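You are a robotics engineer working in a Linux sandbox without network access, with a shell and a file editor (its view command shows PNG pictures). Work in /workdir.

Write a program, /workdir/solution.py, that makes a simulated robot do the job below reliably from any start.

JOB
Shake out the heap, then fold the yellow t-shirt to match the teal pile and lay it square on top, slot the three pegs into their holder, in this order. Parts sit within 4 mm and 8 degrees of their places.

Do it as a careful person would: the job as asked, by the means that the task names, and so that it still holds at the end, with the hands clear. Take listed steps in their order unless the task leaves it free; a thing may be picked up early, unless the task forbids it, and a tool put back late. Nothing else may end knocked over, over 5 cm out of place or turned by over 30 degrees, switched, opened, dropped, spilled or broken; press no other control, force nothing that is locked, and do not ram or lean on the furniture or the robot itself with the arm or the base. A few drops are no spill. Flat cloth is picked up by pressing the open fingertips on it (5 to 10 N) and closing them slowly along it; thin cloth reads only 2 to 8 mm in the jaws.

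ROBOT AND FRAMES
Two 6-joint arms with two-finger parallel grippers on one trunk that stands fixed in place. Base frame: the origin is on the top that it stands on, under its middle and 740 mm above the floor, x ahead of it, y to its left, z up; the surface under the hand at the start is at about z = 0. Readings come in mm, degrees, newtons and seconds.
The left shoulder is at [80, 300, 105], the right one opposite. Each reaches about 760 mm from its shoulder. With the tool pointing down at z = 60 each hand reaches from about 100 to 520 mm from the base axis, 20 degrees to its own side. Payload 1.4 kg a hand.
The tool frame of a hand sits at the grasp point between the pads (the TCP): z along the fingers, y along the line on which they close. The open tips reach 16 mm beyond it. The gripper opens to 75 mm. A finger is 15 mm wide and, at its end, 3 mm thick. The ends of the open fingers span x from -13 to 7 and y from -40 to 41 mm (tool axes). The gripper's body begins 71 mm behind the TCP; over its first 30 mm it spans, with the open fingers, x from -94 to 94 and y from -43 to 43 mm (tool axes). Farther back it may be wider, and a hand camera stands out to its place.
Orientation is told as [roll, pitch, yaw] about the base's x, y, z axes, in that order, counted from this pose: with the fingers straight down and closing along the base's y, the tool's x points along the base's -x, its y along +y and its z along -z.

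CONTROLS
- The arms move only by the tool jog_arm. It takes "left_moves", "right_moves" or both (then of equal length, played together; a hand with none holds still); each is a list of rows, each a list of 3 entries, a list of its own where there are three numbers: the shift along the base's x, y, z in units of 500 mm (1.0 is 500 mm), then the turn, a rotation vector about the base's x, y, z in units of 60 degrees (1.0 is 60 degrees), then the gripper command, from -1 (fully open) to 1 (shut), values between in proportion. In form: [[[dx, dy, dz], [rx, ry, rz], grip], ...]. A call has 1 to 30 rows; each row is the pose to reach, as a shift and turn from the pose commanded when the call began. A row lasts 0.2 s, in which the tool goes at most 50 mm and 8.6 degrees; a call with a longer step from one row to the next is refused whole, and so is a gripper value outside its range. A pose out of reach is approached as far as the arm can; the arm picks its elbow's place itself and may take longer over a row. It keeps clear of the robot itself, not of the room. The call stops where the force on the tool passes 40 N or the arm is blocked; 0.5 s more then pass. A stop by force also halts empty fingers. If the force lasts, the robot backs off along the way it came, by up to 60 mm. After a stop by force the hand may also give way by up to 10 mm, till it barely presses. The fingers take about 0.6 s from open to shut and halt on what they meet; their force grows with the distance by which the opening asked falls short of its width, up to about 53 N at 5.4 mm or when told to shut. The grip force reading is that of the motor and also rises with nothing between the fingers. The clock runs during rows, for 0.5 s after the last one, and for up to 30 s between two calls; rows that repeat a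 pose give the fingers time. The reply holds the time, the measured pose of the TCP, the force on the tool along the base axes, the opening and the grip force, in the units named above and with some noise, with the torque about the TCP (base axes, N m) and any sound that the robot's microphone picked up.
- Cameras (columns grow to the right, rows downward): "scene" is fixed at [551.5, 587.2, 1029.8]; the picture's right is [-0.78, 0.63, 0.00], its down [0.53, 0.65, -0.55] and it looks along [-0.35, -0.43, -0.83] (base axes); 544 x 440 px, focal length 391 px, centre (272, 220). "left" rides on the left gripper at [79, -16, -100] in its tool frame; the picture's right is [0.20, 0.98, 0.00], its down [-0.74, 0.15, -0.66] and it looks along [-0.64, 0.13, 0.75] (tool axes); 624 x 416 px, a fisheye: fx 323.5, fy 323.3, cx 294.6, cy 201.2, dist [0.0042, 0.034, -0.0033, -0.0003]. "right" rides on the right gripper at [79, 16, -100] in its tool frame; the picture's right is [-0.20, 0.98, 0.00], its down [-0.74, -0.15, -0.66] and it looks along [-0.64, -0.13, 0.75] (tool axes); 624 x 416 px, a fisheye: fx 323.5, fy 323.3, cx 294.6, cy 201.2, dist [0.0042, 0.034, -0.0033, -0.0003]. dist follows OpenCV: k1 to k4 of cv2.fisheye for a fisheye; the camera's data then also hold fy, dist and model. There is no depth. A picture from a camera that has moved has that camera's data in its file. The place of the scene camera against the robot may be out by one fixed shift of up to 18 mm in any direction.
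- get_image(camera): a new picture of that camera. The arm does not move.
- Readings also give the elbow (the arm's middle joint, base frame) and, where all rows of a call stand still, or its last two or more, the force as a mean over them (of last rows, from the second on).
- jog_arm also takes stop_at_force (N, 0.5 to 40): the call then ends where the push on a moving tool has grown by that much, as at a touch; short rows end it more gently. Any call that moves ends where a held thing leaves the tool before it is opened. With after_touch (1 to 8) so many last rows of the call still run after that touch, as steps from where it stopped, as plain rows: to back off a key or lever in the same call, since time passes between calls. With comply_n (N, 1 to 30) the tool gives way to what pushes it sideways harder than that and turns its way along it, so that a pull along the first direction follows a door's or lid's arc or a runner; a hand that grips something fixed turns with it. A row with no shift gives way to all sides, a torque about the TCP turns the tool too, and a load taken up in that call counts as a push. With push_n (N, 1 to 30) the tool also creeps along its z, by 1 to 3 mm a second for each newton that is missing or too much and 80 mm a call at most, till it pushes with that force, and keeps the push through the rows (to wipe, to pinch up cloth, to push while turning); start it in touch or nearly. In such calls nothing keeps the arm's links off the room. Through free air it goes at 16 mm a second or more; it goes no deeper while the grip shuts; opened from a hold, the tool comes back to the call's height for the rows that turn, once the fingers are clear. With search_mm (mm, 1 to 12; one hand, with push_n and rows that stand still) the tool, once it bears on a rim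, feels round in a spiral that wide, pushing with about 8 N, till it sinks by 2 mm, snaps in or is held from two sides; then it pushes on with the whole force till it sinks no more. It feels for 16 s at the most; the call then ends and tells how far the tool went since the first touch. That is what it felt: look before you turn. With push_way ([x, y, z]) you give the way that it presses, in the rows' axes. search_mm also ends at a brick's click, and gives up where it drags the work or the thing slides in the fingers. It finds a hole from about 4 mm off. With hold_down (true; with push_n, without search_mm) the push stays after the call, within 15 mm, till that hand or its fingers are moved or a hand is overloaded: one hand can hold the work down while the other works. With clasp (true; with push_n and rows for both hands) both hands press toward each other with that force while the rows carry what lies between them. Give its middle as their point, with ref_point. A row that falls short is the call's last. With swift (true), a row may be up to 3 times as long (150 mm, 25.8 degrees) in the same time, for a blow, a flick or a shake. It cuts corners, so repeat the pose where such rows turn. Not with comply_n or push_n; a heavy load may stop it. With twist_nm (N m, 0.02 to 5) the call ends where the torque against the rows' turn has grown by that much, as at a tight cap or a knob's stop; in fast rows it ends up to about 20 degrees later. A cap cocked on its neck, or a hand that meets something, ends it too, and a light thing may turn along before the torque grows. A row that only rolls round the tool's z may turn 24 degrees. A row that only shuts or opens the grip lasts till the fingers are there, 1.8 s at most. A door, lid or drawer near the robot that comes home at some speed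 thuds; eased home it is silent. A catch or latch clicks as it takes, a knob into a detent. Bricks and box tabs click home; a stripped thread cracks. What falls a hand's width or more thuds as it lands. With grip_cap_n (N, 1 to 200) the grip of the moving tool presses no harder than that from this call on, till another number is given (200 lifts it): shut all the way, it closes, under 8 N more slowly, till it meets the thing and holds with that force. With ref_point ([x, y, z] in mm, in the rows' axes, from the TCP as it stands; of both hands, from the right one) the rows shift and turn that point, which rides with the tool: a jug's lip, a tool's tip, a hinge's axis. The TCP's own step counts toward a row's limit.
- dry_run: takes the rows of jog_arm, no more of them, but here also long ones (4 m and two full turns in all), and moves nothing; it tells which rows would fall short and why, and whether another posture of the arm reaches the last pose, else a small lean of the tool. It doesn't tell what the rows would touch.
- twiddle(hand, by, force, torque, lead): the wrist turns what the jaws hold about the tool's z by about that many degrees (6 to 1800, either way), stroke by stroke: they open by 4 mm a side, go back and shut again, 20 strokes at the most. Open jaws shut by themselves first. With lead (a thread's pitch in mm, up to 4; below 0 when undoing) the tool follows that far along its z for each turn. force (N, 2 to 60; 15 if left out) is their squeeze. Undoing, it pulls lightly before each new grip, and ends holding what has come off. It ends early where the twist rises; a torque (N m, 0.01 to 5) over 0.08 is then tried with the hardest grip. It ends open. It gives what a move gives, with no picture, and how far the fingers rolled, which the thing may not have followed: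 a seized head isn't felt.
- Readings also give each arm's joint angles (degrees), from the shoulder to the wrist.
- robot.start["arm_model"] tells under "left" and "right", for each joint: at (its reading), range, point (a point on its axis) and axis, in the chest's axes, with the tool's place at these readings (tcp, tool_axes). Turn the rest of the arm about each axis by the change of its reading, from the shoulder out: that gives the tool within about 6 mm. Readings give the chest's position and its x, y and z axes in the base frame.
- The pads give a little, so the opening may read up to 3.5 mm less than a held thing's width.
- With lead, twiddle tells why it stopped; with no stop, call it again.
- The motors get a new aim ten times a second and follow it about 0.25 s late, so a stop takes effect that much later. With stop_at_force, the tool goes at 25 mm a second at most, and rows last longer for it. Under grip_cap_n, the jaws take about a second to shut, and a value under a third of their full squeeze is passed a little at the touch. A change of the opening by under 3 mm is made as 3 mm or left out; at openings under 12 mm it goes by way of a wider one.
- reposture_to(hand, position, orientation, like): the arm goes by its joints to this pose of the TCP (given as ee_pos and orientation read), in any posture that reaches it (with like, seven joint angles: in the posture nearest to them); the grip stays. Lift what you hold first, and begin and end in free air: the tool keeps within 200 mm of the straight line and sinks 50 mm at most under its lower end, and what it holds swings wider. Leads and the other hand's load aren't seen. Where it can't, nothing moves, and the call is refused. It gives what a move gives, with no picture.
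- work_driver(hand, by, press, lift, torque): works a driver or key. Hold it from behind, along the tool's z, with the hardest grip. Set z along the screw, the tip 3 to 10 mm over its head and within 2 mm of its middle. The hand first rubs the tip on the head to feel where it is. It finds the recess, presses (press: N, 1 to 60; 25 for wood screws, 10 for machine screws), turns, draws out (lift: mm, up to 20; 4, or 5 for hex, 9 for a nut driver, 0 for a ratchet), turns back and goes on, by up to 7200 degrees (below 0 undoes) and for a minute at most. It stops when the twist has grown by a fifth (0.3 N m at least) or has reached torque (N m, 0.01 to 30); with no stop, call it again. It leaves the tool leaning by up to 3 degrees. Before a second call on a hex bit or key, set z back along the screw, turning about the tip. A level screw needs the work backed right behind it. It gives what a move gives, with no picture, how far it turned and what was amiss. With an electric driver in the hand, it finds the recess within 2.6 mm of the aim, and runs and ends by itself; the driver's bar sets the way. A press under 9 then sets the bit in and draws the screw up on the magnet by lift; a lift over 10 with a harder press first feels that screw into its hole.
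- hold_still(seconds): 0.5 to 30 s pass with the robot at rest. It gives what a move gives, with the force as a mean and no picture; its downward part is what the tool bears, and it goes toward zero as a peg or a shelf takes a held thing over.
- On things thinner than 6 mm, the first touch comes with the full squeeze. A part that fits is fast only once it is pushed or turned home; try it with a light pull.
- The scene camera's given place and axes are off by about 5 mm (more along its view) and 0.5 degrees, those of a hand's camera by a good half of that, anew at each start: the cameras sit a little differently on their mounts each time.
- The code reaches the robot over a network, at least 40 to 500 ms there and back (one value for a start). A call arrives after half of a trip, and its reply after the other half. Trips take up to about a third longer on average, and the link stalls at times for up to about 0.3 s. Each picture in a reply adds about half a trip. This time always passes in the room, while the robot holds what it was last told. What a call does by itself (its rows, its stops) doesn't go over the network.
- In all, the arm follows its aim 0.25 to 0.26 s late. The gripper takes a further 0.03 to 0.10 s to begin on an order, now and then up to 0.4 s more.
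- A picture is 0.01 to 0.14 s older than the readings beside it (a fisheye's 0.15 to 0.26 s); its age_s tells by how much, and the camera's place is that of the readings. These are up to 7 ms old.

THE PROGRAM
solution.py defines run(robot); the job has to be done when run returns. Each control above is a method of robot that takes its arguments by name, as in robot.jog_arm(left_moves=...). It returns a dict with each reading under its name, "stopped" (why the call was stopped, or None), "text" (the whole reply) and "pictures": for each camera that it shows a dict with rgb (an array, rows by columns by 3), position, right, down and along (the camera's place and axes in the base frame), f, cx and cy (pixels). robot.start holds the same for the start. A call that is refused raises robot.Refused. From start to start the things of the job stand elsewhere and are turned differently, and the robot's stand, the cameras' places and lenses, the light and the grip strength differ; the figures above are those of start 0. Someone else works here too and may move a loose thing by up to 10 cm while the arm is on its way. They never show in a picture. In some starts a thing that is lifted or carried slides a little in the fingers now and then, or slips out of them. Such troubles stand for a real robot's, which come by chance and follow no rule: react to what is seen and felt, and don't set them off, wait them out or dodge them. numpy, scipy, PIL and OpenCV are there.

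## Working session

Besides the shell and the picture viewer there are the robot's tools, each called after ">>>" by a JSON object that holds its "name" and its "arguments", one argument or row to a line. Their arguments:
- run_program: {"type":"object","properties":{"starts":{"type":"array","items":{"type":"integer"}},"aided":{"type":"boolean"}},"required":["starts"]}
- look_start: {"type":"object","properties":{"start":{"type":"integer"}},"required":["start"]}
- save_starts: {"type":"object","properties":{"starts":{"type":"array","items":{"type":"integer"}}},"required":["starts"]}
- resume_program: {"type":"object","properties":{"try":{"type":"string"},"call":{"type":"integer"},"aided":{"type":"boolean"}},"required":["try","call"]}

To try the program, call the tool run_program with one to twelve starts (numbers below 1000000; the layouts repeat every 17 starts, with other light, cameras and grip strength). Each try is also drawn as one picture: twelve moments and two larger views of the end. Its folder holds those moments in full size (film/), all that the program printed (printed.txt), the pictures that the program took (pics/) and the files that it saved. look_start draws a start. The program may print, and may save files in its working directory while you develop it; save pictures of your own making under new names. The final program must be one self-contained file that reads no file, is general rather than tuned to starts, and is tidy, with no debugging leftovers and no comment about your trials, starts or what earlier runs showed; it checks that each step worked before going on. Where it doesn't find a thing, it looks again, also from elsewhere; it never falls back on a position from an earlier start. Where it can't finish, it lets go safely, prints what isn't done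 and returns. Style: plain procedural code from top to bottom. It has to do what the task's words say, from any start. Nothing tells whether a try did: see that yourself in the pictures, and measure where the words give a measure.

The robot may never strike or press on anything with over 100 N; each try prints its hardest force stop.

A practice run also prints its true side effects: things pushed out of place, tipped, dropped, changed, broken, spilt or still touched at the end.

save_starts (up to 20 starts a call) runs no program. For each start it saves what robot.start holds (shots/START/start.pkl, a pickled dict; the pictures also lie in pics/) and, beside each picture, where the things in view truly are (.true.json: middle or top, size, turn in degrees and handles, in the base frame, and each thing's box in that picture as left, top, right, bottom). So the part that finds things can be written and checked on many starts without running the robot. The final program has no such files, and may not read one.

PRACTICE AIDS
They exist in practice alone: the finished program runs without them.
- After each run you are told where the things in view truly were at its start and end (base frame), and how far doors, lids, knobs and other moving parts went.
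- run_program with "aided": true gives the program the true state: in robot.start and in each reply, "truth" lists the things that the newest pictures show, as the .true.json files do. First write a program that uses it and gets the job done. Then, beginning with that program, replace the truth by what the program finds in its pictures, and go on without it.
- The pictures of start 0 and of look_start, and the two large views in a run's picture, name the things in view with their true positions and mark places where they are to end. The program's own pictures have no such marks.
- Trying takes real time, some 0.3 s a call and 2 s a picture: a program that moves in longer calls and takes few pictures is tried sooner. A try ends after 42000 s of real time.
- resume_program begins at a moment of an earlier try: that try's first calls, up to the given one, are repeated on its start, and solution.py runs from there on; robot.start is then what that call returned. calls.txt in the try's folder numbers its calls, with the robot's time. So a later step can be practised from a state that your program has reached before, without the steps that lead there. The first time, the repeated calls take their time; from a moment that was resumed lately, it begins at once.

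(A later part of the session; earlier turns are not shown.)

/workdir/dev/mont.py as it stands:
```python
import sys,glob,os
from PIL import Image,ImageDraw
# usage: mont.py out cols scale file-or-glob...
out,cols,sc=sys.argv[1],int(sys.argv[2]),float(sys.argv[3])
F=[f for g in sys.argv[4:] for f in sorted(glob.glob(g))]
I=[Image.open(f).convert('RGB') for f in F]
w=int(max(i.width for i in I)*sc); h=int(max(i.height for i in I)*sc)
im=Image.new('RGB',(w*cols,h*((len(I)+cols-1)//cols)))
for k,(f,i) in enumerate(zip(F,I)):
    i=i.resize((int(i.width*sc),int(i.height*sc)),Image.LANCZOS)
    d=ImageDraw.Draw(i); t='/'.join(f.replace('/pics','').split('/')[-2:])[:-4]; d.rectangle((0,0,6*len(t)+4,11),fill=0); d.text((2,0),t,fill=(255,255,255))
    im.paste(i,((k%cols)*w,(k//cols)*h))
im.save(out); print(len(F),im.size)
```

```bash
cd /workdir; STEP=2.6 C=370,20 H=250,270 python3 dev/sh2.py /tmp/a.jpg 'see_shirt' runs/012_start{1,4,8,13,15,16} ; STEP=2.6 C=370,20 H=250,270 python3 dev/sh2.py /tmp/b.jpg 'see_shirt' runs/012_start{18,21,25,30,32,33}; cat runs/012_start15/log.txt | cut -c1-190 | head -230
```

```text
{'hdepth': 22, 'y': 15, 'top': 345, 'far': 480, 'order': ('right', 'left'), 'sleeve': 0.1, 'depth': 18, 'in_top': 8, 'in_hem': 2, 'rise': 0.8, 'half': 'H', 'short': 0, 'hrise': 0.7, 'back': 
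#1 see_shirt.park.fly t 1.6 wall 4  
    left [143.5 527.8 144.3] err [ 1.  2. -6.] [0.4, -0.9, 69.8] F [1.4, 1.8, 0.9] w 75.0
    right [ 196.9 -675.6  147.3] err [ 0.  0. -3.] [-0.3, -11.1, -69.7] F [-1.7, 4.4, -2.1] w 75.0
  TRUTH #2 {'centre': [347.0, 174.0, 33.0], 'corners': [[319.0, 286.0, 6.0], [253.0, 192.0, 18.0], [421.0, 75.0, 5.0], [447.0, 125.0, 1.0]], 'top_z': 115.0, 'own_corners': [[412.0, 177.0, 2.
  TRUTH pile [290.0, -496.0, 39.0] 89.0
  TRUTH #3 {'centre': [347.0, 174.0, 33.0], 'corners': [[319.0, 286.0, 6.0], [253.0, 192.0, 18.0], [421.0, 75.0, 5.0], [447.0, 125.0, 1.0]], 'top_z': 115.0, 'own_corners': [[412.0, 177.0, 2.
  TRUTH pile [290.0, -496.0, 39.0] 89.0
  pile [ 290. -497.] -0.0 216.0 178.0
#4 survey.look_down.fly t 4.0 wall 13  
    left [358.  198.7 224.1] err [-2. -2.  5.] [-6.4, 26.1, 105.3] F [2.6, 0.2, 2.0] w 75.0
#5 survey.look_down.go t 4.8 wall 15  
    left [357.9 198.7 224. ] err [-0.  0. -0.] [-6.4, 26.1, 105.3] F [1.4, -0.9, 1.6] w 75.0
  gap 133.0 cost [1, 9]
#7 take.pinch.fly t 8.1 wall 28  
    left [316.6 286.1  59.6] err [-2. -1.  1.] [-5.3, 0.3, 26.1] F [-0.5, 0.0, 1.2] w 36.0
    right [406.6  69.5  58.6] err [-2.  1.  2.] [5.6, -14.6, 24.9] F [4.2, 4.0, 1.1] w 36.0
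  refine left [319. 286.] [-31.5  -9.1]
  refine right [421.  75.] [2.7 0.3]
#10 take.pinch.go t 9.5 wall 37  
    left [286.9 277.4  57.8] err [-0. -0. -1.] [-4.9, 0.4, 25.5] F [3.3, 0.5, 0.4] w 36.0
    right [411.2  67.8  55.6] err [-0. -1. -1.] [5.2, -14.8, 24.7] F [4.5, 4.5, 0.4] w 36.0
  refine left [288. 277.] [ 0.2 -1.6]
  refine right [424.  75.] [ 0.7 -0.7]
#13 take.pinch.go t 11.2 wall 58  
    left [291.5 271.4   5.7] err [ 2. -0.  2.] [-5.1, -0.3, 25.8] F [-0.1, -0.1, 1.2] w 36.0
    right [423.9  78.8   8. ] err [1. 1. 4.] [5.0, -14.9, 25.1] F [-6.2, -5.1, -1.4] w 36.0
#16 take.pinch t 13.5 wall 135  
    left [297.7 254.7   1.7] err [-2. -0. -4.] [-4.5, -0.2, 25.7] F [-3.0, 2.7, 4.5] w 1.5
    right [420.9  95.5   5.3] err [ 5.  1. -3.] [4.9, -15.7, 25.7] F [-4.4, -6.2, 5.8] w 1.9
#17 shake_and_lay.carry.go t 16.4 wall 227  
    left [383.6 118.8 425.5] err [ 4.  3. -4.] [-43.4, -46.7, 18.4] F [-1.0, 1.0, -4.7] w 1.3
    right [379.3 -87.5 423.6] err [-1. -2. -6.] [45.5, -44.8, -17.2] F [1.1, 0.7, 2.5] w 1.9
#18 shake_and_lay.carry.go t 17.3 wall 242  
    left [380.5 145.9 431.4] err [ 1. -2.  1.] [-37.6, -51.7, 18.0] F [-1.6, -0.7, -2.9] w 1.3
    right [ 379.7 -116.1  429.7] err [-0.  2. -0.] [41.8, -48.5, -19.6] F [2.0, 2.0, 3.4] w 1.9
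span 261.98786560809503 tension 1.3759060673643246 excess 2.1596219619625288
#19 shake_and_lay.carry.go t 18.3 wall 255  
    left [379.2 175.7 429.5] err [-1. -0. -1.] [-31.0, -53.1, 15.7] F [0.7, -0.2, 0.7] w 1.3
    right [ 380.8 -143.6  428.6] err [ 1.  2. -1.] [36.6, -50.9, -18.0] F [1.2, 0.7, 2.6] w 1.9
span 319.31954804011735 tension 0.45122712245010854 excess 3.4937807459513692
#20 shake_and_lay.carry.go t 19.3 wall 271  
    left [380.4 202.6 431.2] err [ 0. -2.  1.] [-25.6, -55.2, 13.7] F [1.2, -2.0, 3.2] w 1.3
    right [ 380.5 -175.3  432.6] err [ 0. -1.  3.] [31.8, -53.3, -16.4] F [1.3, 0.6, 1.4] w 1.9
span 377.89369198605425 tension 1.3032011268788415 excess 4.206708772982921
#21 shake_and_lay.carry.go t 20.3 wall 287  
    left [378.9 233.7 427.3] err [-1. -0. -3.] [-18.6, -56.6, 10.0] F [1.7, -1.9, 4.3] w 1.3
    right [ 378.6 -204.3  430.1] err [-1. -0.  0.] [25.7, -55.0, -13.6] F [1.2, 1.4, 2.5] w 1.9
span 438.00619482980505 tension 1.6556128753620931 excess 4.206708772982921
#22 shake_and_lay.carry.go t 21.1 wall 302  
    left [381.  262.4 432.4] err [ 1. -2.  2.] [-11.5, -58.7, 6.4] F [-1.8, -2.1, -2.9] w 1.3
    right [ 378.6 -231.9  426.1] err [-1.  2. -4.] [19.5, -56.6, -10.8] F [1.5, 2.4, 2.3] w 1.9
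span 494.36589618665874 tension 2.291104813376524 excess 6.023760679653549
#23 shake_and_lay.carry.go t 22.0 wall 316  
    left [379.  253.1 429.2] err [-1.  1. -1.] [-12.5, -58.0, 6.4] F [1.0, -0.5, 3.3] w 1.3
    right [ 380.  -222.6  432.5] err [-0. -0.  2.] [20.4, -57.1, -10.2] F [-1.1, -0.6, -3.5] w 1.9
#24 shake_and_lay t 23.5 wall 343  
    left [379.4 255.3 427. ] err [ 0.  2. -2.] [-12.9, -58.3, 6.8] F [-1.4, 1.5, -3.2] w 1.3
    right [ 379.1 -220.6  430. ] err [-1.  2. -2.] [20.3, -57.0, -10.1] F [-0.8, -0.5, -3.0] w 1.9
#25 shake_and_lay.carry.go t 25.3 wall 374  
    left [222.8 251.9 364.6] err [ 1. -1.  5.] [-21.3, -51.9, 10.8] F [1.3, -2.0, 1.2] w 1.3
    right [ 225.6 -224.2  365.3] err [ 4. -1.  5.] [30.3, -47.4, -13.9] F [-0.1, 1.3, 1.5] w 1.9
#26 shake_and_lay.carry.go t 28.2 wall 459  
    left [554.2 251.   15.8] err [-1. -2.  2.] [-1.4, -8.9, -0.1] F [-8.1, 0.1, -1.0] w 1.3
    right [ 551.2 -224.2   11.2] err [-4. -1. -3.] [1.9, -9.0, -0.8] F [-6.9, -0.3, -1.8] w 1.8
#29 shake_and_lay.let_go t 30.0 wall 532  
    left [554.4 252.3  13.6] err [ 0.  1. -2.] [-0.9, -8.8, -0.1] F [5.4, -0.3, 1.5] w 25.3
    right [ 550.  -223.2   10.2] err [-1.  1. -1.] [2.2, -8.7, -0.7] F [3.8, -0.4, 0.9] w 25.9
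#30 shake_and_lay.let_go.go t 31.3 wall 562  
    left [561.3 282.4  65.6] err [-1.  1. -3.] [-0.7, -13.8, -0.1] F [-1.6, -0.1, -1.6] w 25.3
    right [ 564.5 -254.    70. ] err [ 7. -2.  5.] [1.7, -13.8, -0.7] F [-3.5, 0.1, 1.1] w 25.9
#33 survey.look_down.fly t 33.7 wall 572  
    left [467.1  39.2 109.6] err [-4.  2.  1.] [-5.9, 26.1, 75.0] F [4.8, -1.4, 1.2] w 74.7
#34 survey.look_down.go t 34.6 wall 574  
    left [466.7  39.2 109.2] err [-0.  0. -0.] [-5.8, 26.1, 75.1] F [4.3, -1.6, 0.4] w 74.7
#36 see_shirt.park.fly t 37.0 wall 581  
    left [146.9 522.8 152.9] err [ 5. -3.  3.] [-0.4, -0.9, 70.1] F [-0.6, -0.6, -2.0] w 74.7
    right [ 193.6 -675.2  146.7] err [-3.  1. -3.] [-0.3, -10.8, -70.0] F [0.9, -2.0, 1.0] w 25.9
  TRUTH #37 {'centre': [457.0, 19.0, 7.0], 'corners': [[559.0, 249.0, 3.0], [275.0, 182.0, 7.0], [270.0, -124.0, 11.0], [555.0, -221.0, 14.0]], 'top_z': 30.0, 'own_corners': [[270.0, -124.0,
  TRUTH pile [290.0, -496.0, 39.0] 89.0
  body [266.  32.] -0.0 width 328.0 fill 0.96 length 304.0 span 490.0
  gap 202.0 cost [1, 2]
#38 drop_collar.take.pinch t 39.7 wall 588  
    left [285.5 193.7  62. ] err [-0. -0.  3.] [-4.7, 0.3, 0.0] F [2.1, -1.4, 0.9] w 33.5
    right [ 283.8 -116.2   60.5] err [-2.  2.  2.] [5.3, 0.1, 0.4] F [-0.1, -0.6, -1.2] w 33.8
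  refine left [286. 192.] [ 8. -7.]
  refine right [ 286. -116.] [  6. -17.]
#41 drop_collar.take.pinch t 41.2 wall 595  
    left [292.  188.2  57.1] err [-2.  1. -2.] [-5.0, -0.1, -0.2] F [-2.7, 1.0, -0.2] w 33.5
    right [ 292.4 -135.5   59. ] err [ 1. -1.  0.] [5.1, 0.1, -0.2] F [-0.3, 0.2, -0.9] w 33.8
  refine left [294. 185.] [1. 0.]
  refine right [ 292. -133.] [-1.  0.]
#44 drop_collar.take.pinch t 42.9 wall 606  
    left [297.  182.4   4.2] err [2. 0. 0.] [-5.1, -0.3, -0.3] F [-0.5, 0.9, 2.0] w 33.5
    right [ 290.  -130.6    4.2] err [-1. -1.  0.] [5.1, -0.3, 0.2] F [-0.1, -0.1, 0.0] w 33.8
#47 drop_collar.take.pinch t 44.9 wall 644  
    left [2.943e+02 1.658e+02 2.000e-01] err [-3.  0. -4.] [-4.9, 0.1, -0.2] F [-1.5, 3.5, 6.9] w 0.0
    right [ 288.8 -115.     1.4] err [-1. -1. -3.] [5.1, 0.1, 0.7] F [-0.6, -3.3, 7.6] w 2.0
MISS ['left']
#48 drop_collar.take.go t 46.2 wall 666  
    left [298.3 164.1  27.3] err [ 4. -2. -3.] [-4.9, 0.1, 0.0] F [0.4, 0.5, -0.9] w 34.0
#49 drop_collar.take.pinch t 47.3 wall 685  
    left [294.6 180.5  59.2] err [-0. -1.  0.] [-5.3, -0.2, 0.3] F [1.8, -1.5, 0.9] w 44.0
  refine left [295. 185.] [ 1. -6.]
#51 drop_collar.take.pinch t 48.8 wall 713  
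    left [295.4 172.    6.8] err [-1.  1.  3.] [-5.1, 0.1, -0.3] F [0.3, 0.2, 1.7] w 44.0
#53 drop_collar.take.pinch t 50.6 wall 748  
    left [294.2 150.5   1.9] err [-1.  1. -5.] [-5.1, 0.4, -0.7] F [-1.6, 4.3, 8.2] w 1.9
#54 drop_collar.carry.go t 53.6 wall 800  
    left [477.8 149.7 341.9] err [-2. -2. -3.] [-21.8, -45.7, 10.4] F [-3.7, 0.3, -4.6] w 1.9
    right [ 478.9 -115.4  341.5] err [-1.  1. -4.] [26.4, -44.9, -12.4] F [-2.9, -0.3, -3.3] w 1.9
  TRUTH #55 {'centre': [479.0, 17.0, 152.0], 'corners': [[480.0, 222.0, 45.0], [454.0, 228.0, 43.0], [473.0, -181.0, 64.0], [516.0, -179.0, 59.0]], 'top_z': 358.0, 'own_corners': [[456.0, -1
#56 drop_collar.carry.go t 56.7 wall 854  
    left [162.6 148.8   8. ] err [ 3.  0. -1.] [-0.9, -0.4, -0.4] F [2.4, -1.3, 0.6] w 1.9
    right [ 160.5 -117.    10.7] err [0. 2. 2.] [1.0, -0.3, 0.5] F [1.5, 2.5, 1.5] w 1.9
#59 drop_collar.let_go t 58.1 wall 886  
    left [161.9 149.7   7.5] err [-1.  1. -1.] [-0.7, -0.3, -0.5] F [-0.3, 2.2, -0.7] w 17.9
    right [ 160.3 -118.9    9.6] err [-0. -2. -1.] [0.9, -0.1, 0.4] F [0.4, 2.1, -0.3] w 17.9
#60 drop_collar.let_go.go t 59.4 wall 904  
    left [155.9 180.7  63.4] err [-1. -0.  1.] [-0.6, -0.2, -0.2] F [-0.4, -0.6, -1.8] w 17.9
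    right [ 154.  -148.1   61.9] err [-1.  2. -3.] [0.7, -0.1, 0.2] F [0.4, 0.0, -1.3] w 17.9
#63 survey.look_down.fly t 61.8 wall 914  
    left [495.8  32.7 114.1] err [ 5. -4.  5.] [-6.3, 25.5, 75.0] F [-5.2, 1.3, -1.7] w 74.8
#64 survey.look_down.go t 62.7 wall 916  
    left [495.8  32.7 114.1] err [0. 0. 0.] [-6.3, 25.5, 75.0] F [-4.8, 1.3, -1.0] w 74.8
#66 see_shirt.park.fly t 65.3 wall 923  
    left [140.  530.1 148.2] err [-2.  5. -2.] [0.2, -0.5, 70.4] F [0.7, -0.7, -2.0] w 74.8
    right [ 205.4 -677.8  157.2] err [ 9. -2.  7.] [-0.3, -11.9, -70.1] F [-2.7, 4.7, -3.8] w 17.9
  TRUTH #67 {'centre': [356.0, 16.0, 8.0], 'corners': [[467.0, 250.0, 12.0], [143.0, 161.0, 2.0], [141.0, -126.0, 10.0], [471.0, -194.0, 11.0]], 'top_z': 36.0, 'own_corners': [[141.0, -126.0
  TRUTH pile [290.0, -496.0, 39.0] 89.0
  body [144.  27.] -0.0 width 322.0 fill 0.92 length 378.0 span 458.0
  collar [510.  41.]
  gap 61.0 cost [45, 0]
#68 fold_side.take.pinch t 69.3 wall 934  
    left [ 128.8 -106.4   53.4] err [-2.  4. -2.] [5.4, 19.7, -176.8] F [-0.1, 0.8, 2.0] w 31.9
    right [ 445.9 -190.6   53.5] err [-5.  3. -5.] [5.1, 0.6, 14.0] F [-5.4, -1.4, -0.2] w 31.9
  refine right [ 450. -191.] [  2.9 -12.4]
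  refine left [ 151. -116.] [  1.5 -33.8]
#71 fold_side.take.pinch t 70.7 wall 941  
    left [ 131.8 -145.7   55. ] err [-1. -2. -0.] [5.6, 19.7, -176.8] F [0.9, 5.2, -1.4] w 31.9
    right [ 455.3 -205.3   58.2] err [ 1.  0. -1.] [5.0, -0.3, 13.2] F [-6.5, -0.8, -0.8] w 31.9
  refine right [ 453. -203.] [-0.7  0.5]
  refine left [ 152. -150.] [1.5 4.4]
#74 fold_side.take.pinch t 72.4 wall 953  ["left hand out of reach, approached as far as the arm can: row 3 (row 3: the arm would meet the robot's body; short by 4.0 mm and 0.0 degrees)"]
    left [ 154.5 -145.6   13.5] err [ 1. -2. 10.] [4.9, 20.9, -177.4] F [-0.9, 0.3, 4.8] w 31.8
    right [ 451.5 -202.9    6.6] err [-1. -2.  3.] [5.0, 0.0, 13.5] F [0.3, 0.1, 1.9] w 31.9
#77 fold_side.take.pinch t 74.5 wall 990  
    right [ 447.  -188.5    1.9] err [-1. -1. -5.] [4.8, 0.4, 13.7] F [4.1, -0.9, 7.6] w 3.1
    left [ 158.4 -136.3   12.3] err [ 4. -7. -1.] [6.7, 22.0, -176.6] F [-1.8, -3.9, 6.1] w 1.6
  gap 66.0 cost [0, 24]
#78 fold_side.fold_over.carry t 77.5 wall 1045  
    right [438.3  71.6  12. ] err [ 1.  3. -1.] [-4.6, -23.3, 14.8] F [3.0, 4.3, 4.2] w 2.9
    left [154.1 -49.6  11.6] err [-1.  3. -1.] [23.3, 0.0, -179.8] F [-0.3, 0.0, 5.0] w 1.6
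#81 fold_side.let_go t 79.9 wall 1104  
    left [154.2 -52.4  12.8] err [ 0. -3.  1.] [24.2, 0.0, 179.6] F [-0.9, 1.5, 3.3] w 17.6
    right [439.   72.4  12.5] err [1. 1. 0.] [-4.4, -23.5, 14.7] F [2.1, 2.3, 1.9] w 18.8
#82 fold_side.let_go.go t 81.1 wall 1128  
    left [151.  -14.   56.9] err [ -2.   5. -11.] [22.5, -0.7, 180.0] F [-0.9, 0.5, -2.1] w 17.7
    right [435.  104.9  61.5] err [-3. -1. -6.] [-1.1, -28.3, 13.4] F [5.0, 4.7, 0.7] w 18.9
#85 see_shirt.park.fly t 85.0 wall 1143  
    left [140.3 522.9 155.1] err [-2. -3.  5.] [-0.2, -1.4, 69.8] F [0.8, -0.6, -0.6] w 17.7
    right [ 199.4 -674.3  153. ] err [3. 2. 3.] [-0.2, -11.2, -70.6] F [-1.4, 1.6, -1.7] w 18.9
  TRUTH #86 {'centre': [355.0, 53.0, 10.0], 'corners': [[467.0, 249.0, 12.0], [143.0, 161.0, 2.0], [164.0, -62.0, 2.0], [486.0, -37.0, 15.0]], 'top_z': 45.0, 'own_corners': [[140.0, -16.0, 8
  TRUTH pile [290.0, -496.0, 39.0] 89.0
  gap 36.0 cost [20, 36]
#87 fold_side.take.pinch t 88.4 wall 1151  
    left [431.5 273.7  44.9] err [ 1.  5. -1.] [-5.9, -39.5, -6.9] F [-1.9, 0.1, 0.8] w 31.7
    right [142.2 168.7  61.3] err [-11.  -1.   3.] [5.6, 4.6, 2.8] F [-1.4, -5.9, -1.2] w 31.9
  refine left [465. 261.] [ 20.4 -22.6]
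  refine right [148. 176.] [ 15.5 -16.5]
#90 fold_side.take.pinch t 89.9 wall 1158  
    left [449.5 244.8  46.4] err [-2. -1.  0.] [-6.0, -39.9, -7.2] F [-3.3, -0.1, 0.2] w 31.7
    right [170.5 149.2  56.2] err [ 2. -4. -2.] [4.3, 5.0, 1.9] F [2.3, 4.5, 1.9] w 31.9
  refine left [485. 238.] [3.  3.5]
  refine right [163. 160.] [-2.6  0.7]
#93 fold_side.take.pinch t 91.6 wall 1172  
    left [482.4 241.6   7.7] err [-6.  2.  4.] [-6.4, -38.8, -6.4] F [-17.3, 2.5, 23.1] w 31.4
    right [165.4 160.2   8.6] err [5. 2. 5.] [5.2, 5.1, 2.7] F [2.4, 3.0, 6.5] w 31.9
#96 fold_side.take.pinch t 93.6 wall 1206  
    left [486.4 226.1   9.6] err [7. 0. 2.] [-5.8, -40.7, -7.1] F [-3.0, 2.2, 2.6] w 2.6
    right [165.9 153.6   7.1] err [-0.  9. -1.] [7.4, 5.5, 2.4] F [2.5, 4.8, 6.5] w 2.4
  gap 61.0 cost [25, 0]
#97 fold_side.fold_over.carry t 96.5 wall 1246  
    left [491.4  -9.1  10.8] err [-4.  3. -2.] [-1.9, -18.2, -10.2] F [-5.3, 4.8, 0.4] w 2.6
    right [172.3  45.4   8.3] err [ 3. -9. -5.] [22.0, -0.5, 1.6] F [1.1, 1.3, 1.7] w 2.4
#100 fold_side.let_go t 98.0 wall 1277  
    left [491.4 -10.2  11.2] err [-0. -1.  0.] [-1.9, -18.2, -10.3] F [-1.6, 1.8, 0.9] w 18.5
    right [172.4  45.7   8.4] err [0. 0. 0.] [22.2, -0.4, 1.7] F [0.5, 0.3, 2.0] w 18.4
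#101 fold_side.let_go.go t 99.2 wall 1297  
    left [492.7 -45.3  61.5] err [-0. -1. -5.] [-5.0, -23.2, -9.3] F [6.1, -4.3, 1.4] w 18.6
    right [173.7  12.2  63. ] err [ 0.  0. -0.] [21.8, -0.5, 1.8] F [-0.7, -0.5, -1.4] w 18.4
#104 see_shirt.park.fly t 102.5 wall 1313  
    left [142.3 525.9 153.5] err [0. 0. 3.] [0.2, -1.5, 70.3] F [1.4, 2.7, 2.1] w 18.6
    right [ 195.1 -675.3  150.5] err [-2.  1.  0.] [0.3, -11.0, -70.1] F [-1.3, 1.3, 0.1] w 18.4
  TRUTH #105 {'centre': [357.0, 26.0, 13.0], 'corners': [[514.0, 104.0, 15.0], [144.0, 94.0, 2.0], [165.0, -67.0, 2.0], [478.0, -50.0, 11.0]], 'top_z': 51.0, 'own_corners': [[138.0, -19.0, 1
  TRUTH pile [290.0, -496.0, 39.0] 89.0
#106 survey.look_down.fly t 105.2 wall 1320  
    right [443.6  18.4 166.6] err [-2.  2.  8.] [6.2, 26.3, -74.6] F [-3.9, -1.9, -1.6] w 74.7
#107 survey.look_down.go t 106.0 wall 1322  
    right [443.6  18.4 166.6] err [0. 0. 0.] [6.2, 26.3, -74.6] F [-3.8, -1.0, -0.9] w 74.7
#109 park.fly t 108.7 wall 1329  
    left [142.8 524.7 150.8] err [ 1. -1.  1.] [0.1, -1.1, 70.1] F [0.4, 2.5, 1.0] w 18.6
    right [ 195.8 -674.5  141.5] err [-1.  1. -8.] [0.3, -10.5, -70.7] F [0.3, -0.2, -1.5] w 74.7
  gap 68.0 cost [3, 3]
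#110 fold_in_half.take.pinch t 111.3 wall 1335  
    left [153.1 110.   49.4] err [-2. -1. -9.] [-7.3, 0.0, 1.8] F [0.1, -0.5, 0.7] w 35.6
    right [160.4 -62.3  57.3] err [-1. -5. -1.] [6.6, 0.1, 2.7] F [2.6, 1.8, 0.0] w 35.8
  refine left [155. 108.] [ 10.9 -13.7]
  refine right [161. -54.] [ 10.  -13.3]
#113 fold_in_half.take.pinch t 113.0 wall 1349  
    left [168.   88.6  10.7] err [ 2. -2.  7.] [-7.1, 0.1, 2.2] F [0.2, -0.6, 2.0] w 35.6
    right [174.5 -61.5   4.2] err [4. 2. 0.] [6.9, -0.2, 1.7] F [-0.3, -0.4, 3.0] w 35.8
#116 fold_in_half.take.pinch t 115.1 wall 1385  ['the left forearm leant on something, up to 17 N']
    left [164.4  78.5   5.5] err [-4.  8. -5.] [-5.5, 1.3, 2.9] F [1.2, 10.3, 6.8] w 1.8
    right [167.3 -52.1   3.9] err [-6. -9. -0.] [5.6, 1.5, 1.6] F [-0.5, -8.4, 5.8] w 4.0
  gap 67.0 cost [22, 20]
#117 fold_in_half.fold_over.carry t 118.8 wall 1443  ['the left forearm leant on something, up to 16 N']
    left [504.7  82.7  22.1] err [ 2. -9.  0.] [-19.1, -1.0, 3.0] F [2.0, -0.3, 1.9] w 1.8
    right [477.4 -31.9  21.6] err [ 6.  9. -0.] [7.9, -7.6, 1.2] F [3.1, 1.9, 3.5] w 3.9
#120 fold_in_half.let_go t 120.6 wall 1484  
    left [505.6  81.9  20.4] err [ 1. -1. -2.] [-19.2, -0.8, 2.7] F [7.0, -1.4, 0.8] w 17.8
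    right [477.2 -31.5  22. ] err [-0.  0.  0.] [8.0, -7.6, 1.1] F [0.7, -1.0, 0.7] w 19.8
#121 fold_in_half.let_go.go t 121.9 wall 1512  
    left [512.2 115.3  74.3] err [ 1.  2. -1.] [-20.3, -3.6, 2.7] F [1.7, 0.0, -0.6] w 17.8
    right [483.5 -62.6  73.5] err [-1. -0. -4.] [7.5, -7.6, 1.4] F [-5.5, -2.1, -2.6] w 19.9
#124 see_shirt.park.fly t 124.8 wall 1536  
    left [141.7 522.7 150.1] err [-0. -3.  0.] [-0.4, -0.9, 70.0] F [0.5, 3.2, 1.8] w 17.8
    right [ 194.3 -675.   150.1] err [-2.  1.  0.] [0.0, -11.0, -70.2] F [1.0, -4.0, 1.7] w 19.9
  TRUTH #125 {'centre': [441.0, 26.0, 21.0], 'corners': [[514.0, 106.0, 12.0], [365.0, 114.0, 19.0], [375.0, -61.0, 25.0], [514.0, -52.0, 33.0]], 'top_z': 70.0, 'own_corners': [[487.0, -19.0
  TRUTH pile [290.0, -496.0, 39.0] 89.0
```

View /tmp/a.jpg

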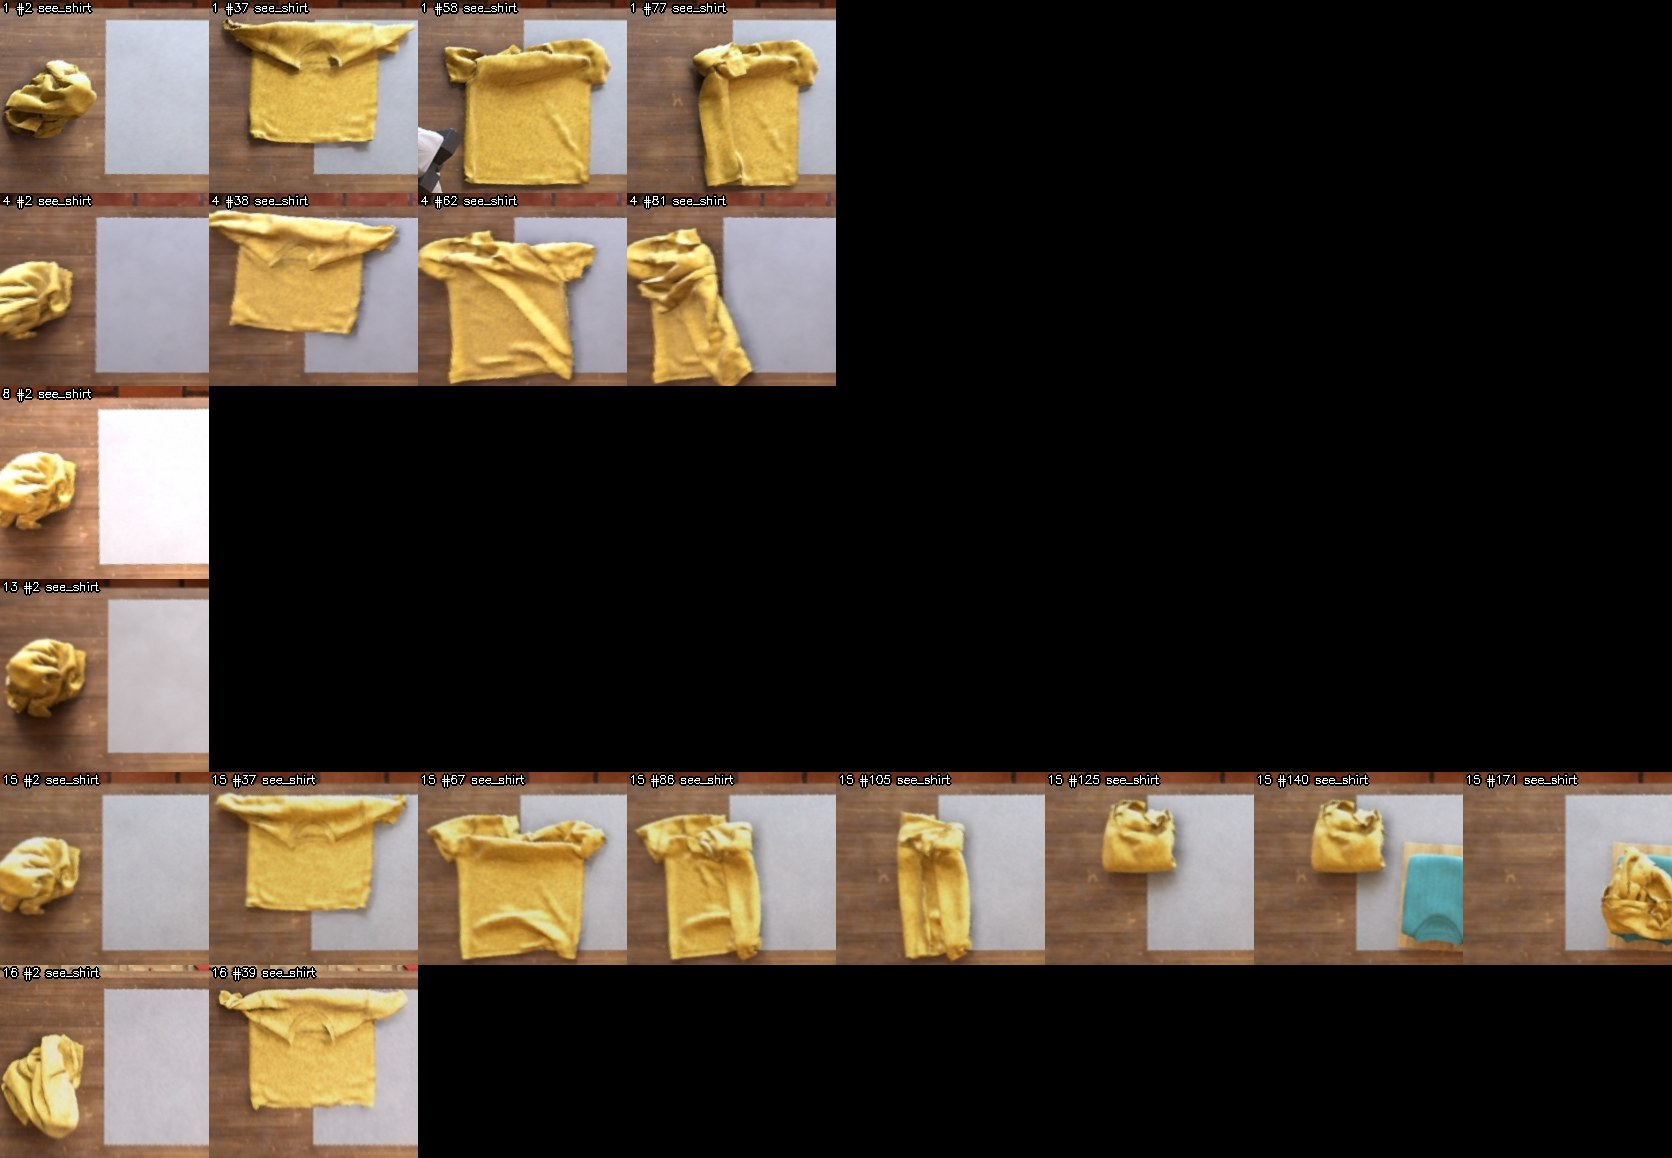

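View /tmp/b.jpg

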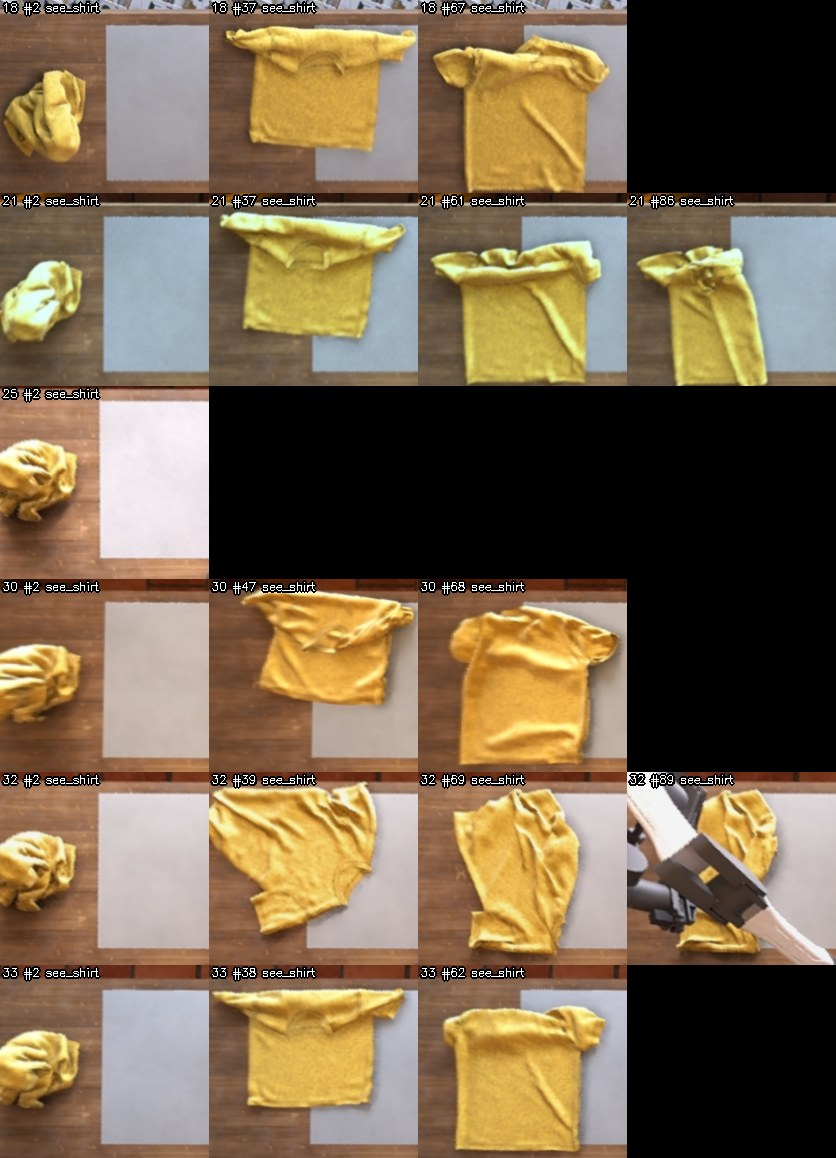

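```bash
cd /workdir; for i in 1 4 8 13 16 18 21 25 30 32 33; do echo "== $i"; grep -v TRUTH runs/012_start$i/log.txt | grep -B9 STOPPED | cut -c1-230; done; cat runs/012_start8/printed.txt; cat runs/012_start15/printed.txt
```

```text
== 1
    left [ 155.3 -138.     7.8] err [0. 0. 4.] [-5.1, 10.2, 0.6] F [3.3, -2.4, 8.9] w 32.5
    right [ 429.5 -189.5    6.5] err [0. 2. 2.] [23.9, -28.6, 5.7] F [-9.0, -5.8, 13.0] w 31.9
#84 fold_side.take.pinch t 106.6 wall 1316  
    right [ 426.9 -172.6    3.5] err [ 2.  2. -3.] [24.1, -29.2, 6.1] F [-0.2, -1.5, 1.6] w 1.7
    left [ 153.6 -130.7    7. ] err [-1. -9. -1.] [-6.7, 10.9, 1.0] F [2.6, -3.9, 6.0] w 2.6
  gap 67.0 cost [0, 18]
#85 fold_side.fold_over.carry t 109.6 wall 1358  
    right [425.2  24.9  15. ] err [ 2. -1.  2.] [-11.7, -15.2, 20.1] F [-4.5, -5.4, 0.7] w 0.0
    left [150.3 -22.2   8.8] err [-1.  6. -4.] [-22.1, -0.1, 2.3] F [2.1, -2.2, 4.2] w 2.6
STOPPED the cloth slipped from the fingers
== 4
    left [435.9 267.3  38.8] err [ 1. -2. 35.] [-5.2, -0.3, 4.6] F [0.3, 0.0, 1.7] w 52.0
    right [122.8 163.4  58.1] err [-22. -17.  54.] [4.6, 39.8, -163.5] F [-0.2, -0.5, 1.3] w 52.0
#107 fold_side.take.pinch t 97.9 wall 1231  
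    left [437.8 241.6  33.5] err [ 0.  0. -5.] [-5.3, 0.0, 3.8] F [-0.7, 0.2, 0.3] w 0.0
    right [132.3 138.9  52.1] err [ 3.  1. -6.] [5.0, 39.8, -163.2] F [-1.6, 3.0, 0.0] w 0.0
MISS ['left', 'right']
#108 fold_side.take.go t 98.7 wall 1235  
    left [437.7 242.7  60.2] err [-0.  1. -3.] [-5.3, 0.2, 4.0] F [-1.6, 0.3, -2.7] w 32.0
    right [131.1 139.1  81.7] err [-1.  0. -0.] [5.4, 39.7, -162.8] F [-0.2, 2.3, -1.4] w 32.0
STOPPED the fingers do not get hold of the cloth
== 8
#22 shake_and_lay t 20.8 wall 323  
    left [383.4 255.1 429.1] err [ 4.  1. -2.] [-12.3, -58.7, 6.7] F [1.0, -0.7, 3.5] w 1.4
    right [ 380.7 -224.9  430.3] err [ 1. -1.  0.] [20.1, -57.0, -10.5] F [-1.4, -0.5, -3.9] w 1.8
#23 shake_and_lay.carry.go t 22.5 wall 354  
    left [220.5 255.5 361.4] err [-2.  2.  1.] [-21.2, -52.3, 11.1] F [0.6, -1.1, 1.6] w 1.4
    right [ 223.1 -225.6  359.6] err [ 1. -2. -0.] [29.9, -47.2, -13.6] F [-0.3, 2.2, 1.7] w 1.8
#24 shake_and_lay.carry.go t 25.6 wall 438 stopped in row 11 (left hand): the force on the tool passed its limit at 40 N (the readings are from after the stop); the commanded pose is now the measured one 
    left [560.7 247.8  49. ] err [ 6. -6. 35.] [-2.4, -12.9, -0.3] F [-13.1, 0.7, 15.2] w 1.4
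    right [ 540.7 -222.    24.3] err [-14.   2.  10.] [2.1, -8.0, -0.3] F [-3.7, -0.3, -1.4] w 1.8
STOPPED the arm was stopped: stopped in row 11 (left hand): the force on the tool passed its limit at 40 N (the readings are from after the stop); the commanded pose is now the measured one
== 13
#13 take.pinch.go t 13.7 wall 98  
    left [304.8 274.4   4.9] err [-0. -0.  1.] [-4.9, 0.0, 25.6] F [-0.9, 0.3, 1.5] w 36.0
    right [427.   99.1  11. ] err [-5. -2.  7.] [5.3, -15.8, 25.3] F [3.3, 2.9, 7.2] w 35.9
#16 take.pinch t 16.1 wall 197 stopped in row 5 (right hand): the force on the tool passed its limit at 40 N (the readings are from after the stop); the commanded pose is now the measured one ["right hand out of reach, approached 
    left [311.6 260.3   1.9] err [-1.  2. -3.] [-4.9, 0.1, 25.5] F [0.6, -0.6, 3.3] w 1.9
    right [429.  115.8  17.3] err [10.  1.  6.] [5.7, -18.3, 24.9] F [-7.8, -8.5, -0.1] w 2.0
#17 shake_and_lay.carry.go t 17.0 wall 227 stopped in row 1 (right hand): the force on the tool passed its limit at 40 N (the readings are from after the stop); the commanded pose is now the measured one 
    left [311.8 260.3   2.6] err [ -68.  152. -427.] [-5.0, 0.1, 25.5] F [-0.1, 0.8, 1.3] w 1.9
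    right [427.8 114.6  14.4] err [  48.  193. -416.] [5.6, -18.0, 24.9] F [-16.4, -18.5, -3.5] w 2.0
STOPPED the arm was stopped: stopped in row 1 (right hand): the force on the tool passed its limit at 40 N (the readings are from after the stop); the commanded pose is now the measured one
== 16
    left [288.3 172.3  57.6] err [ 0. -0. -1.] [-4.9, -0.1, 0.2] F [0.3, 0.1, -1.6] w 44.3
  refine left [288. 176.] [-2.  -1.4]
#53 drop_collar.take.pinch t 48.1 wall 758  
    left [285.1 166.    6.2] err [-1. -1.  2.] [-5.0, -0.1, -0.1] F [1.4, 0.2, 1.0] w 44.3
#55 drop_collar.take.pinch t 49.9 wall 799  
    left [283.4 145.3   3.1] err [-2.  1. -3.] [-5.0, 0.5, -0.8] F [0.0, 4.0, 9.6] w 2.7
#56 drop_collar.carry.go t 53.1 wall 860  
    left [506.7 144.5 379.6] err [ 2. -2. -5.] [-30.0, -54.4, 16.4] F [-3.1, 0.1, -3.8] w 2.7
    right [ 505.6 -113.2  383.7] err [ 1.  2. -1.] [36.5, -54.3, -20.1] F [-1.2, 0.0, 0.4] w 0.0
STOPPED the cloth slipped from the fingers
== 18
    left [140.5 527.3 149.4] err [-2.  2. -1.] [-0.4, -1.2, 70.6] F [0.9, 2.1, 1.2] w 75.0
    right [ 137.3 -529.5  149.3] err [-5. -4. -1.] [-0.3, -1.4, -70.0] F [-1.6, 1.7, -2.3] w 17.8
  body [129.  17.] -0.4 width 318.0 fill 0.96 length 405.0 span 454.0
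  collar [526. -47.]
  gap 62.0 cost [11, 49]
#68 fold_side.take.pinch t 72.0 wall 1031  ['right hand out of reach, approached as far as the arm can: row 7 (row 7: joint 4 at its end (1 is at the shoulder); short by 25.0 mm and 2.0 degrees)']
    left [432.3 332.5 113.1] err [-22.  71.  58.] [-4.7, -16.4, -6.1] F [-4.1, -0.9, -1.8] w 28.1
    right [337.9  48.8 115.4] err [ 169. -112.   64.] [15.4, 21.0, -15.3] F [-1.5, -0.5, -0.3] w 27.7
  refine left [470. 251.] [15.4  0.6]
STOPPED the cloth is not where it was seen
== 21
    left [441.9 245.7  49.1] err [ 0.  3. 45.] [-4.9, 0.0, -4.2] F [-0.3, -0.6, 0.8] w 51.9
    right [100.5 157.5  56.6] err [-28. -11.  53.] [-0.9, 40.1, -173.9] F [0.4, -0.9, 1.2] w 51.9
#109 fold_side.take.pinch t 90.0 wall 1146  
    left [439.5 219.6  44.3] err [-0. -0. -5.] [-5.0, -0.2, -5.0] F [-0.5, 1.4, 1.2] w 0.0
    right [105.9 132.1  51. ] err [ 2.  0. -6.] [-0.2, 40.0, -173.3] F [-0.7, 3.7, -0.3] w 0.0
MISS ['left', 'right']
#110 fold_side.take.go t 91.3 wall 1150  
    left [439.3 220.3  71. ] err [-0.  1. -3.] [-5.0, 0.0, -4.8] F [0.9, 0.0, -1.1] w 32.1
    right [105.  132.3  79.4] err [-1.  0. -2.] [-0.3, 40.1, -173.3] F [0.0, 0.4, -1.0] w 32.1
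STOPPED the fingers do not get hold of the cloth
== 25
#10 take.pinch.go t 9.9 wall 78  
    left [310.4 279.1   4.7] err [-0.  1.  1.] [-4.9, 0.3, 25.4] F [-0.8, -0.8, 1.2] w 31.5
    right [420.6  74.1   7.7] err [1. 2. 4.] [5.3, -14.8, 24.9] F [-1.5, -0.5, 0.4] w 31.5
#13 take.pinch t 11.7 wall 155  
    left [314.5 265.9   1. ] err [-3.  1. -4.] [-4.7, 0.6, 25.3] F [-1.7, 2.8, 7.3] w 2.1
    right [417.   88.2   4.2] err [ 3. -0. -3.] [4.9, -15.5, 25.5] F [0.6, -1.2, 8.4] w 1.4
#14 shake_and_lay.carry.go t 14.7 wall 238  
    left [382.2 117.6 426.7] err [ 2.  0. -3.] [-42.7, -47.3, 18.5] F [-2.1, -0.1, -4.7] w 2.1
    right [379.2 -85.1 422. ] err [-1.  3. -8.] [46.4, -45.1, -18.5] F [1.8, 0.1, 3.3] w 0.0
STOPPED the cloth slipped from the fingers
== 30
    right [149.8 124.8  16.3] err [ 3.  8. -6.] [0.5, -3.8, -0.4] F [-1.9, -1.6, 5.6] w 0.0
MISS ['left', 'right']
#91 fold_side.take.go t 76.6 wall 1095  
    left [308.3 134.1  51.5] err [-1.  0. -2.] [-5.1, -21.1, -17.0] F [3.2, 7.2, -4.8] w 32.0
    right [149.3 124.7  43.1] err [-0. -0. -3.] [0.7, -3.8, -0.3] F [-3.3, -8.0, 0.9] w 32.0
  gap 16.0 cost [19, 36]
#92 fold_side.take.pinch t 77.7 wall 1099  
    left [298.6 155.   51.6] err [-4. 10. -5.] [-12.1, -4.8, -14.3] F [-7.8, 12.9, -10.4] w 51.9
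    right [168.3 156.9  63.4] err [16. -0.  5.] [5.2, -7.9, -3.1] F [3.6, -16.1, 8.4] w 51.9
STOPPED the cloth is not where it was seen
== 32
== 33
    right [155.2 163.6  52.4] err [-1. -3. -6.] [6.0, 8.0, -7.1] F [1.2, 2.4, -0.1] w 51.7
  refine right [157. 183.] [ 5.8 10. ]
#84 fold_side.take.pinch t 73.5 wall 1062  ['right hand out of reach, approached as far as the arm can: row 1 (row 1: the arm would meet the other arm; short by 17.0 mm and 4.0 degrees)']
    right [155.4 163.6  52.4] err [ -7. -18.  48.] [6.0, 8.0, -7.1] F [0.7, 3.4, 0.3] w 51.7
#86 fold_side.take.pinch t 75.2 wall 1096  
    right [152.7 138.2  47.4] err [-0.  1. -5.] [5.7, 7.8, -7.5] F [1.1, 3.0, 0.9] w 0.0
MISS ['right']
#87 fold_side.take.go t 76.0 wall 1111  
    right [153.2 138.5  79.1] err [1. 0. 2.] [5.7, 7.7, -7.4] F [-1.6, -3.0, -1.1] w 32.0
STOPPED the fingers do not get hold of the cloth
STOPPED the arm was stopped: stopped in row 11 (left hand): the force on the tool passed its limit at 40 N (the readings are from after the stop); the commanded pose is now the measured one
```

```bash
cd /workdir; python3 dev/mont.py /tmp/a.jpg 4 0.62 'runs/012_start15/v11[1-9]*' 'runs/012_start15/v12[2-9]*' 'runs/012_start15/v14[2-9]*' 'runs/012_start15/v1[56]*'
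```

```text
25 (1544, 1904)
```

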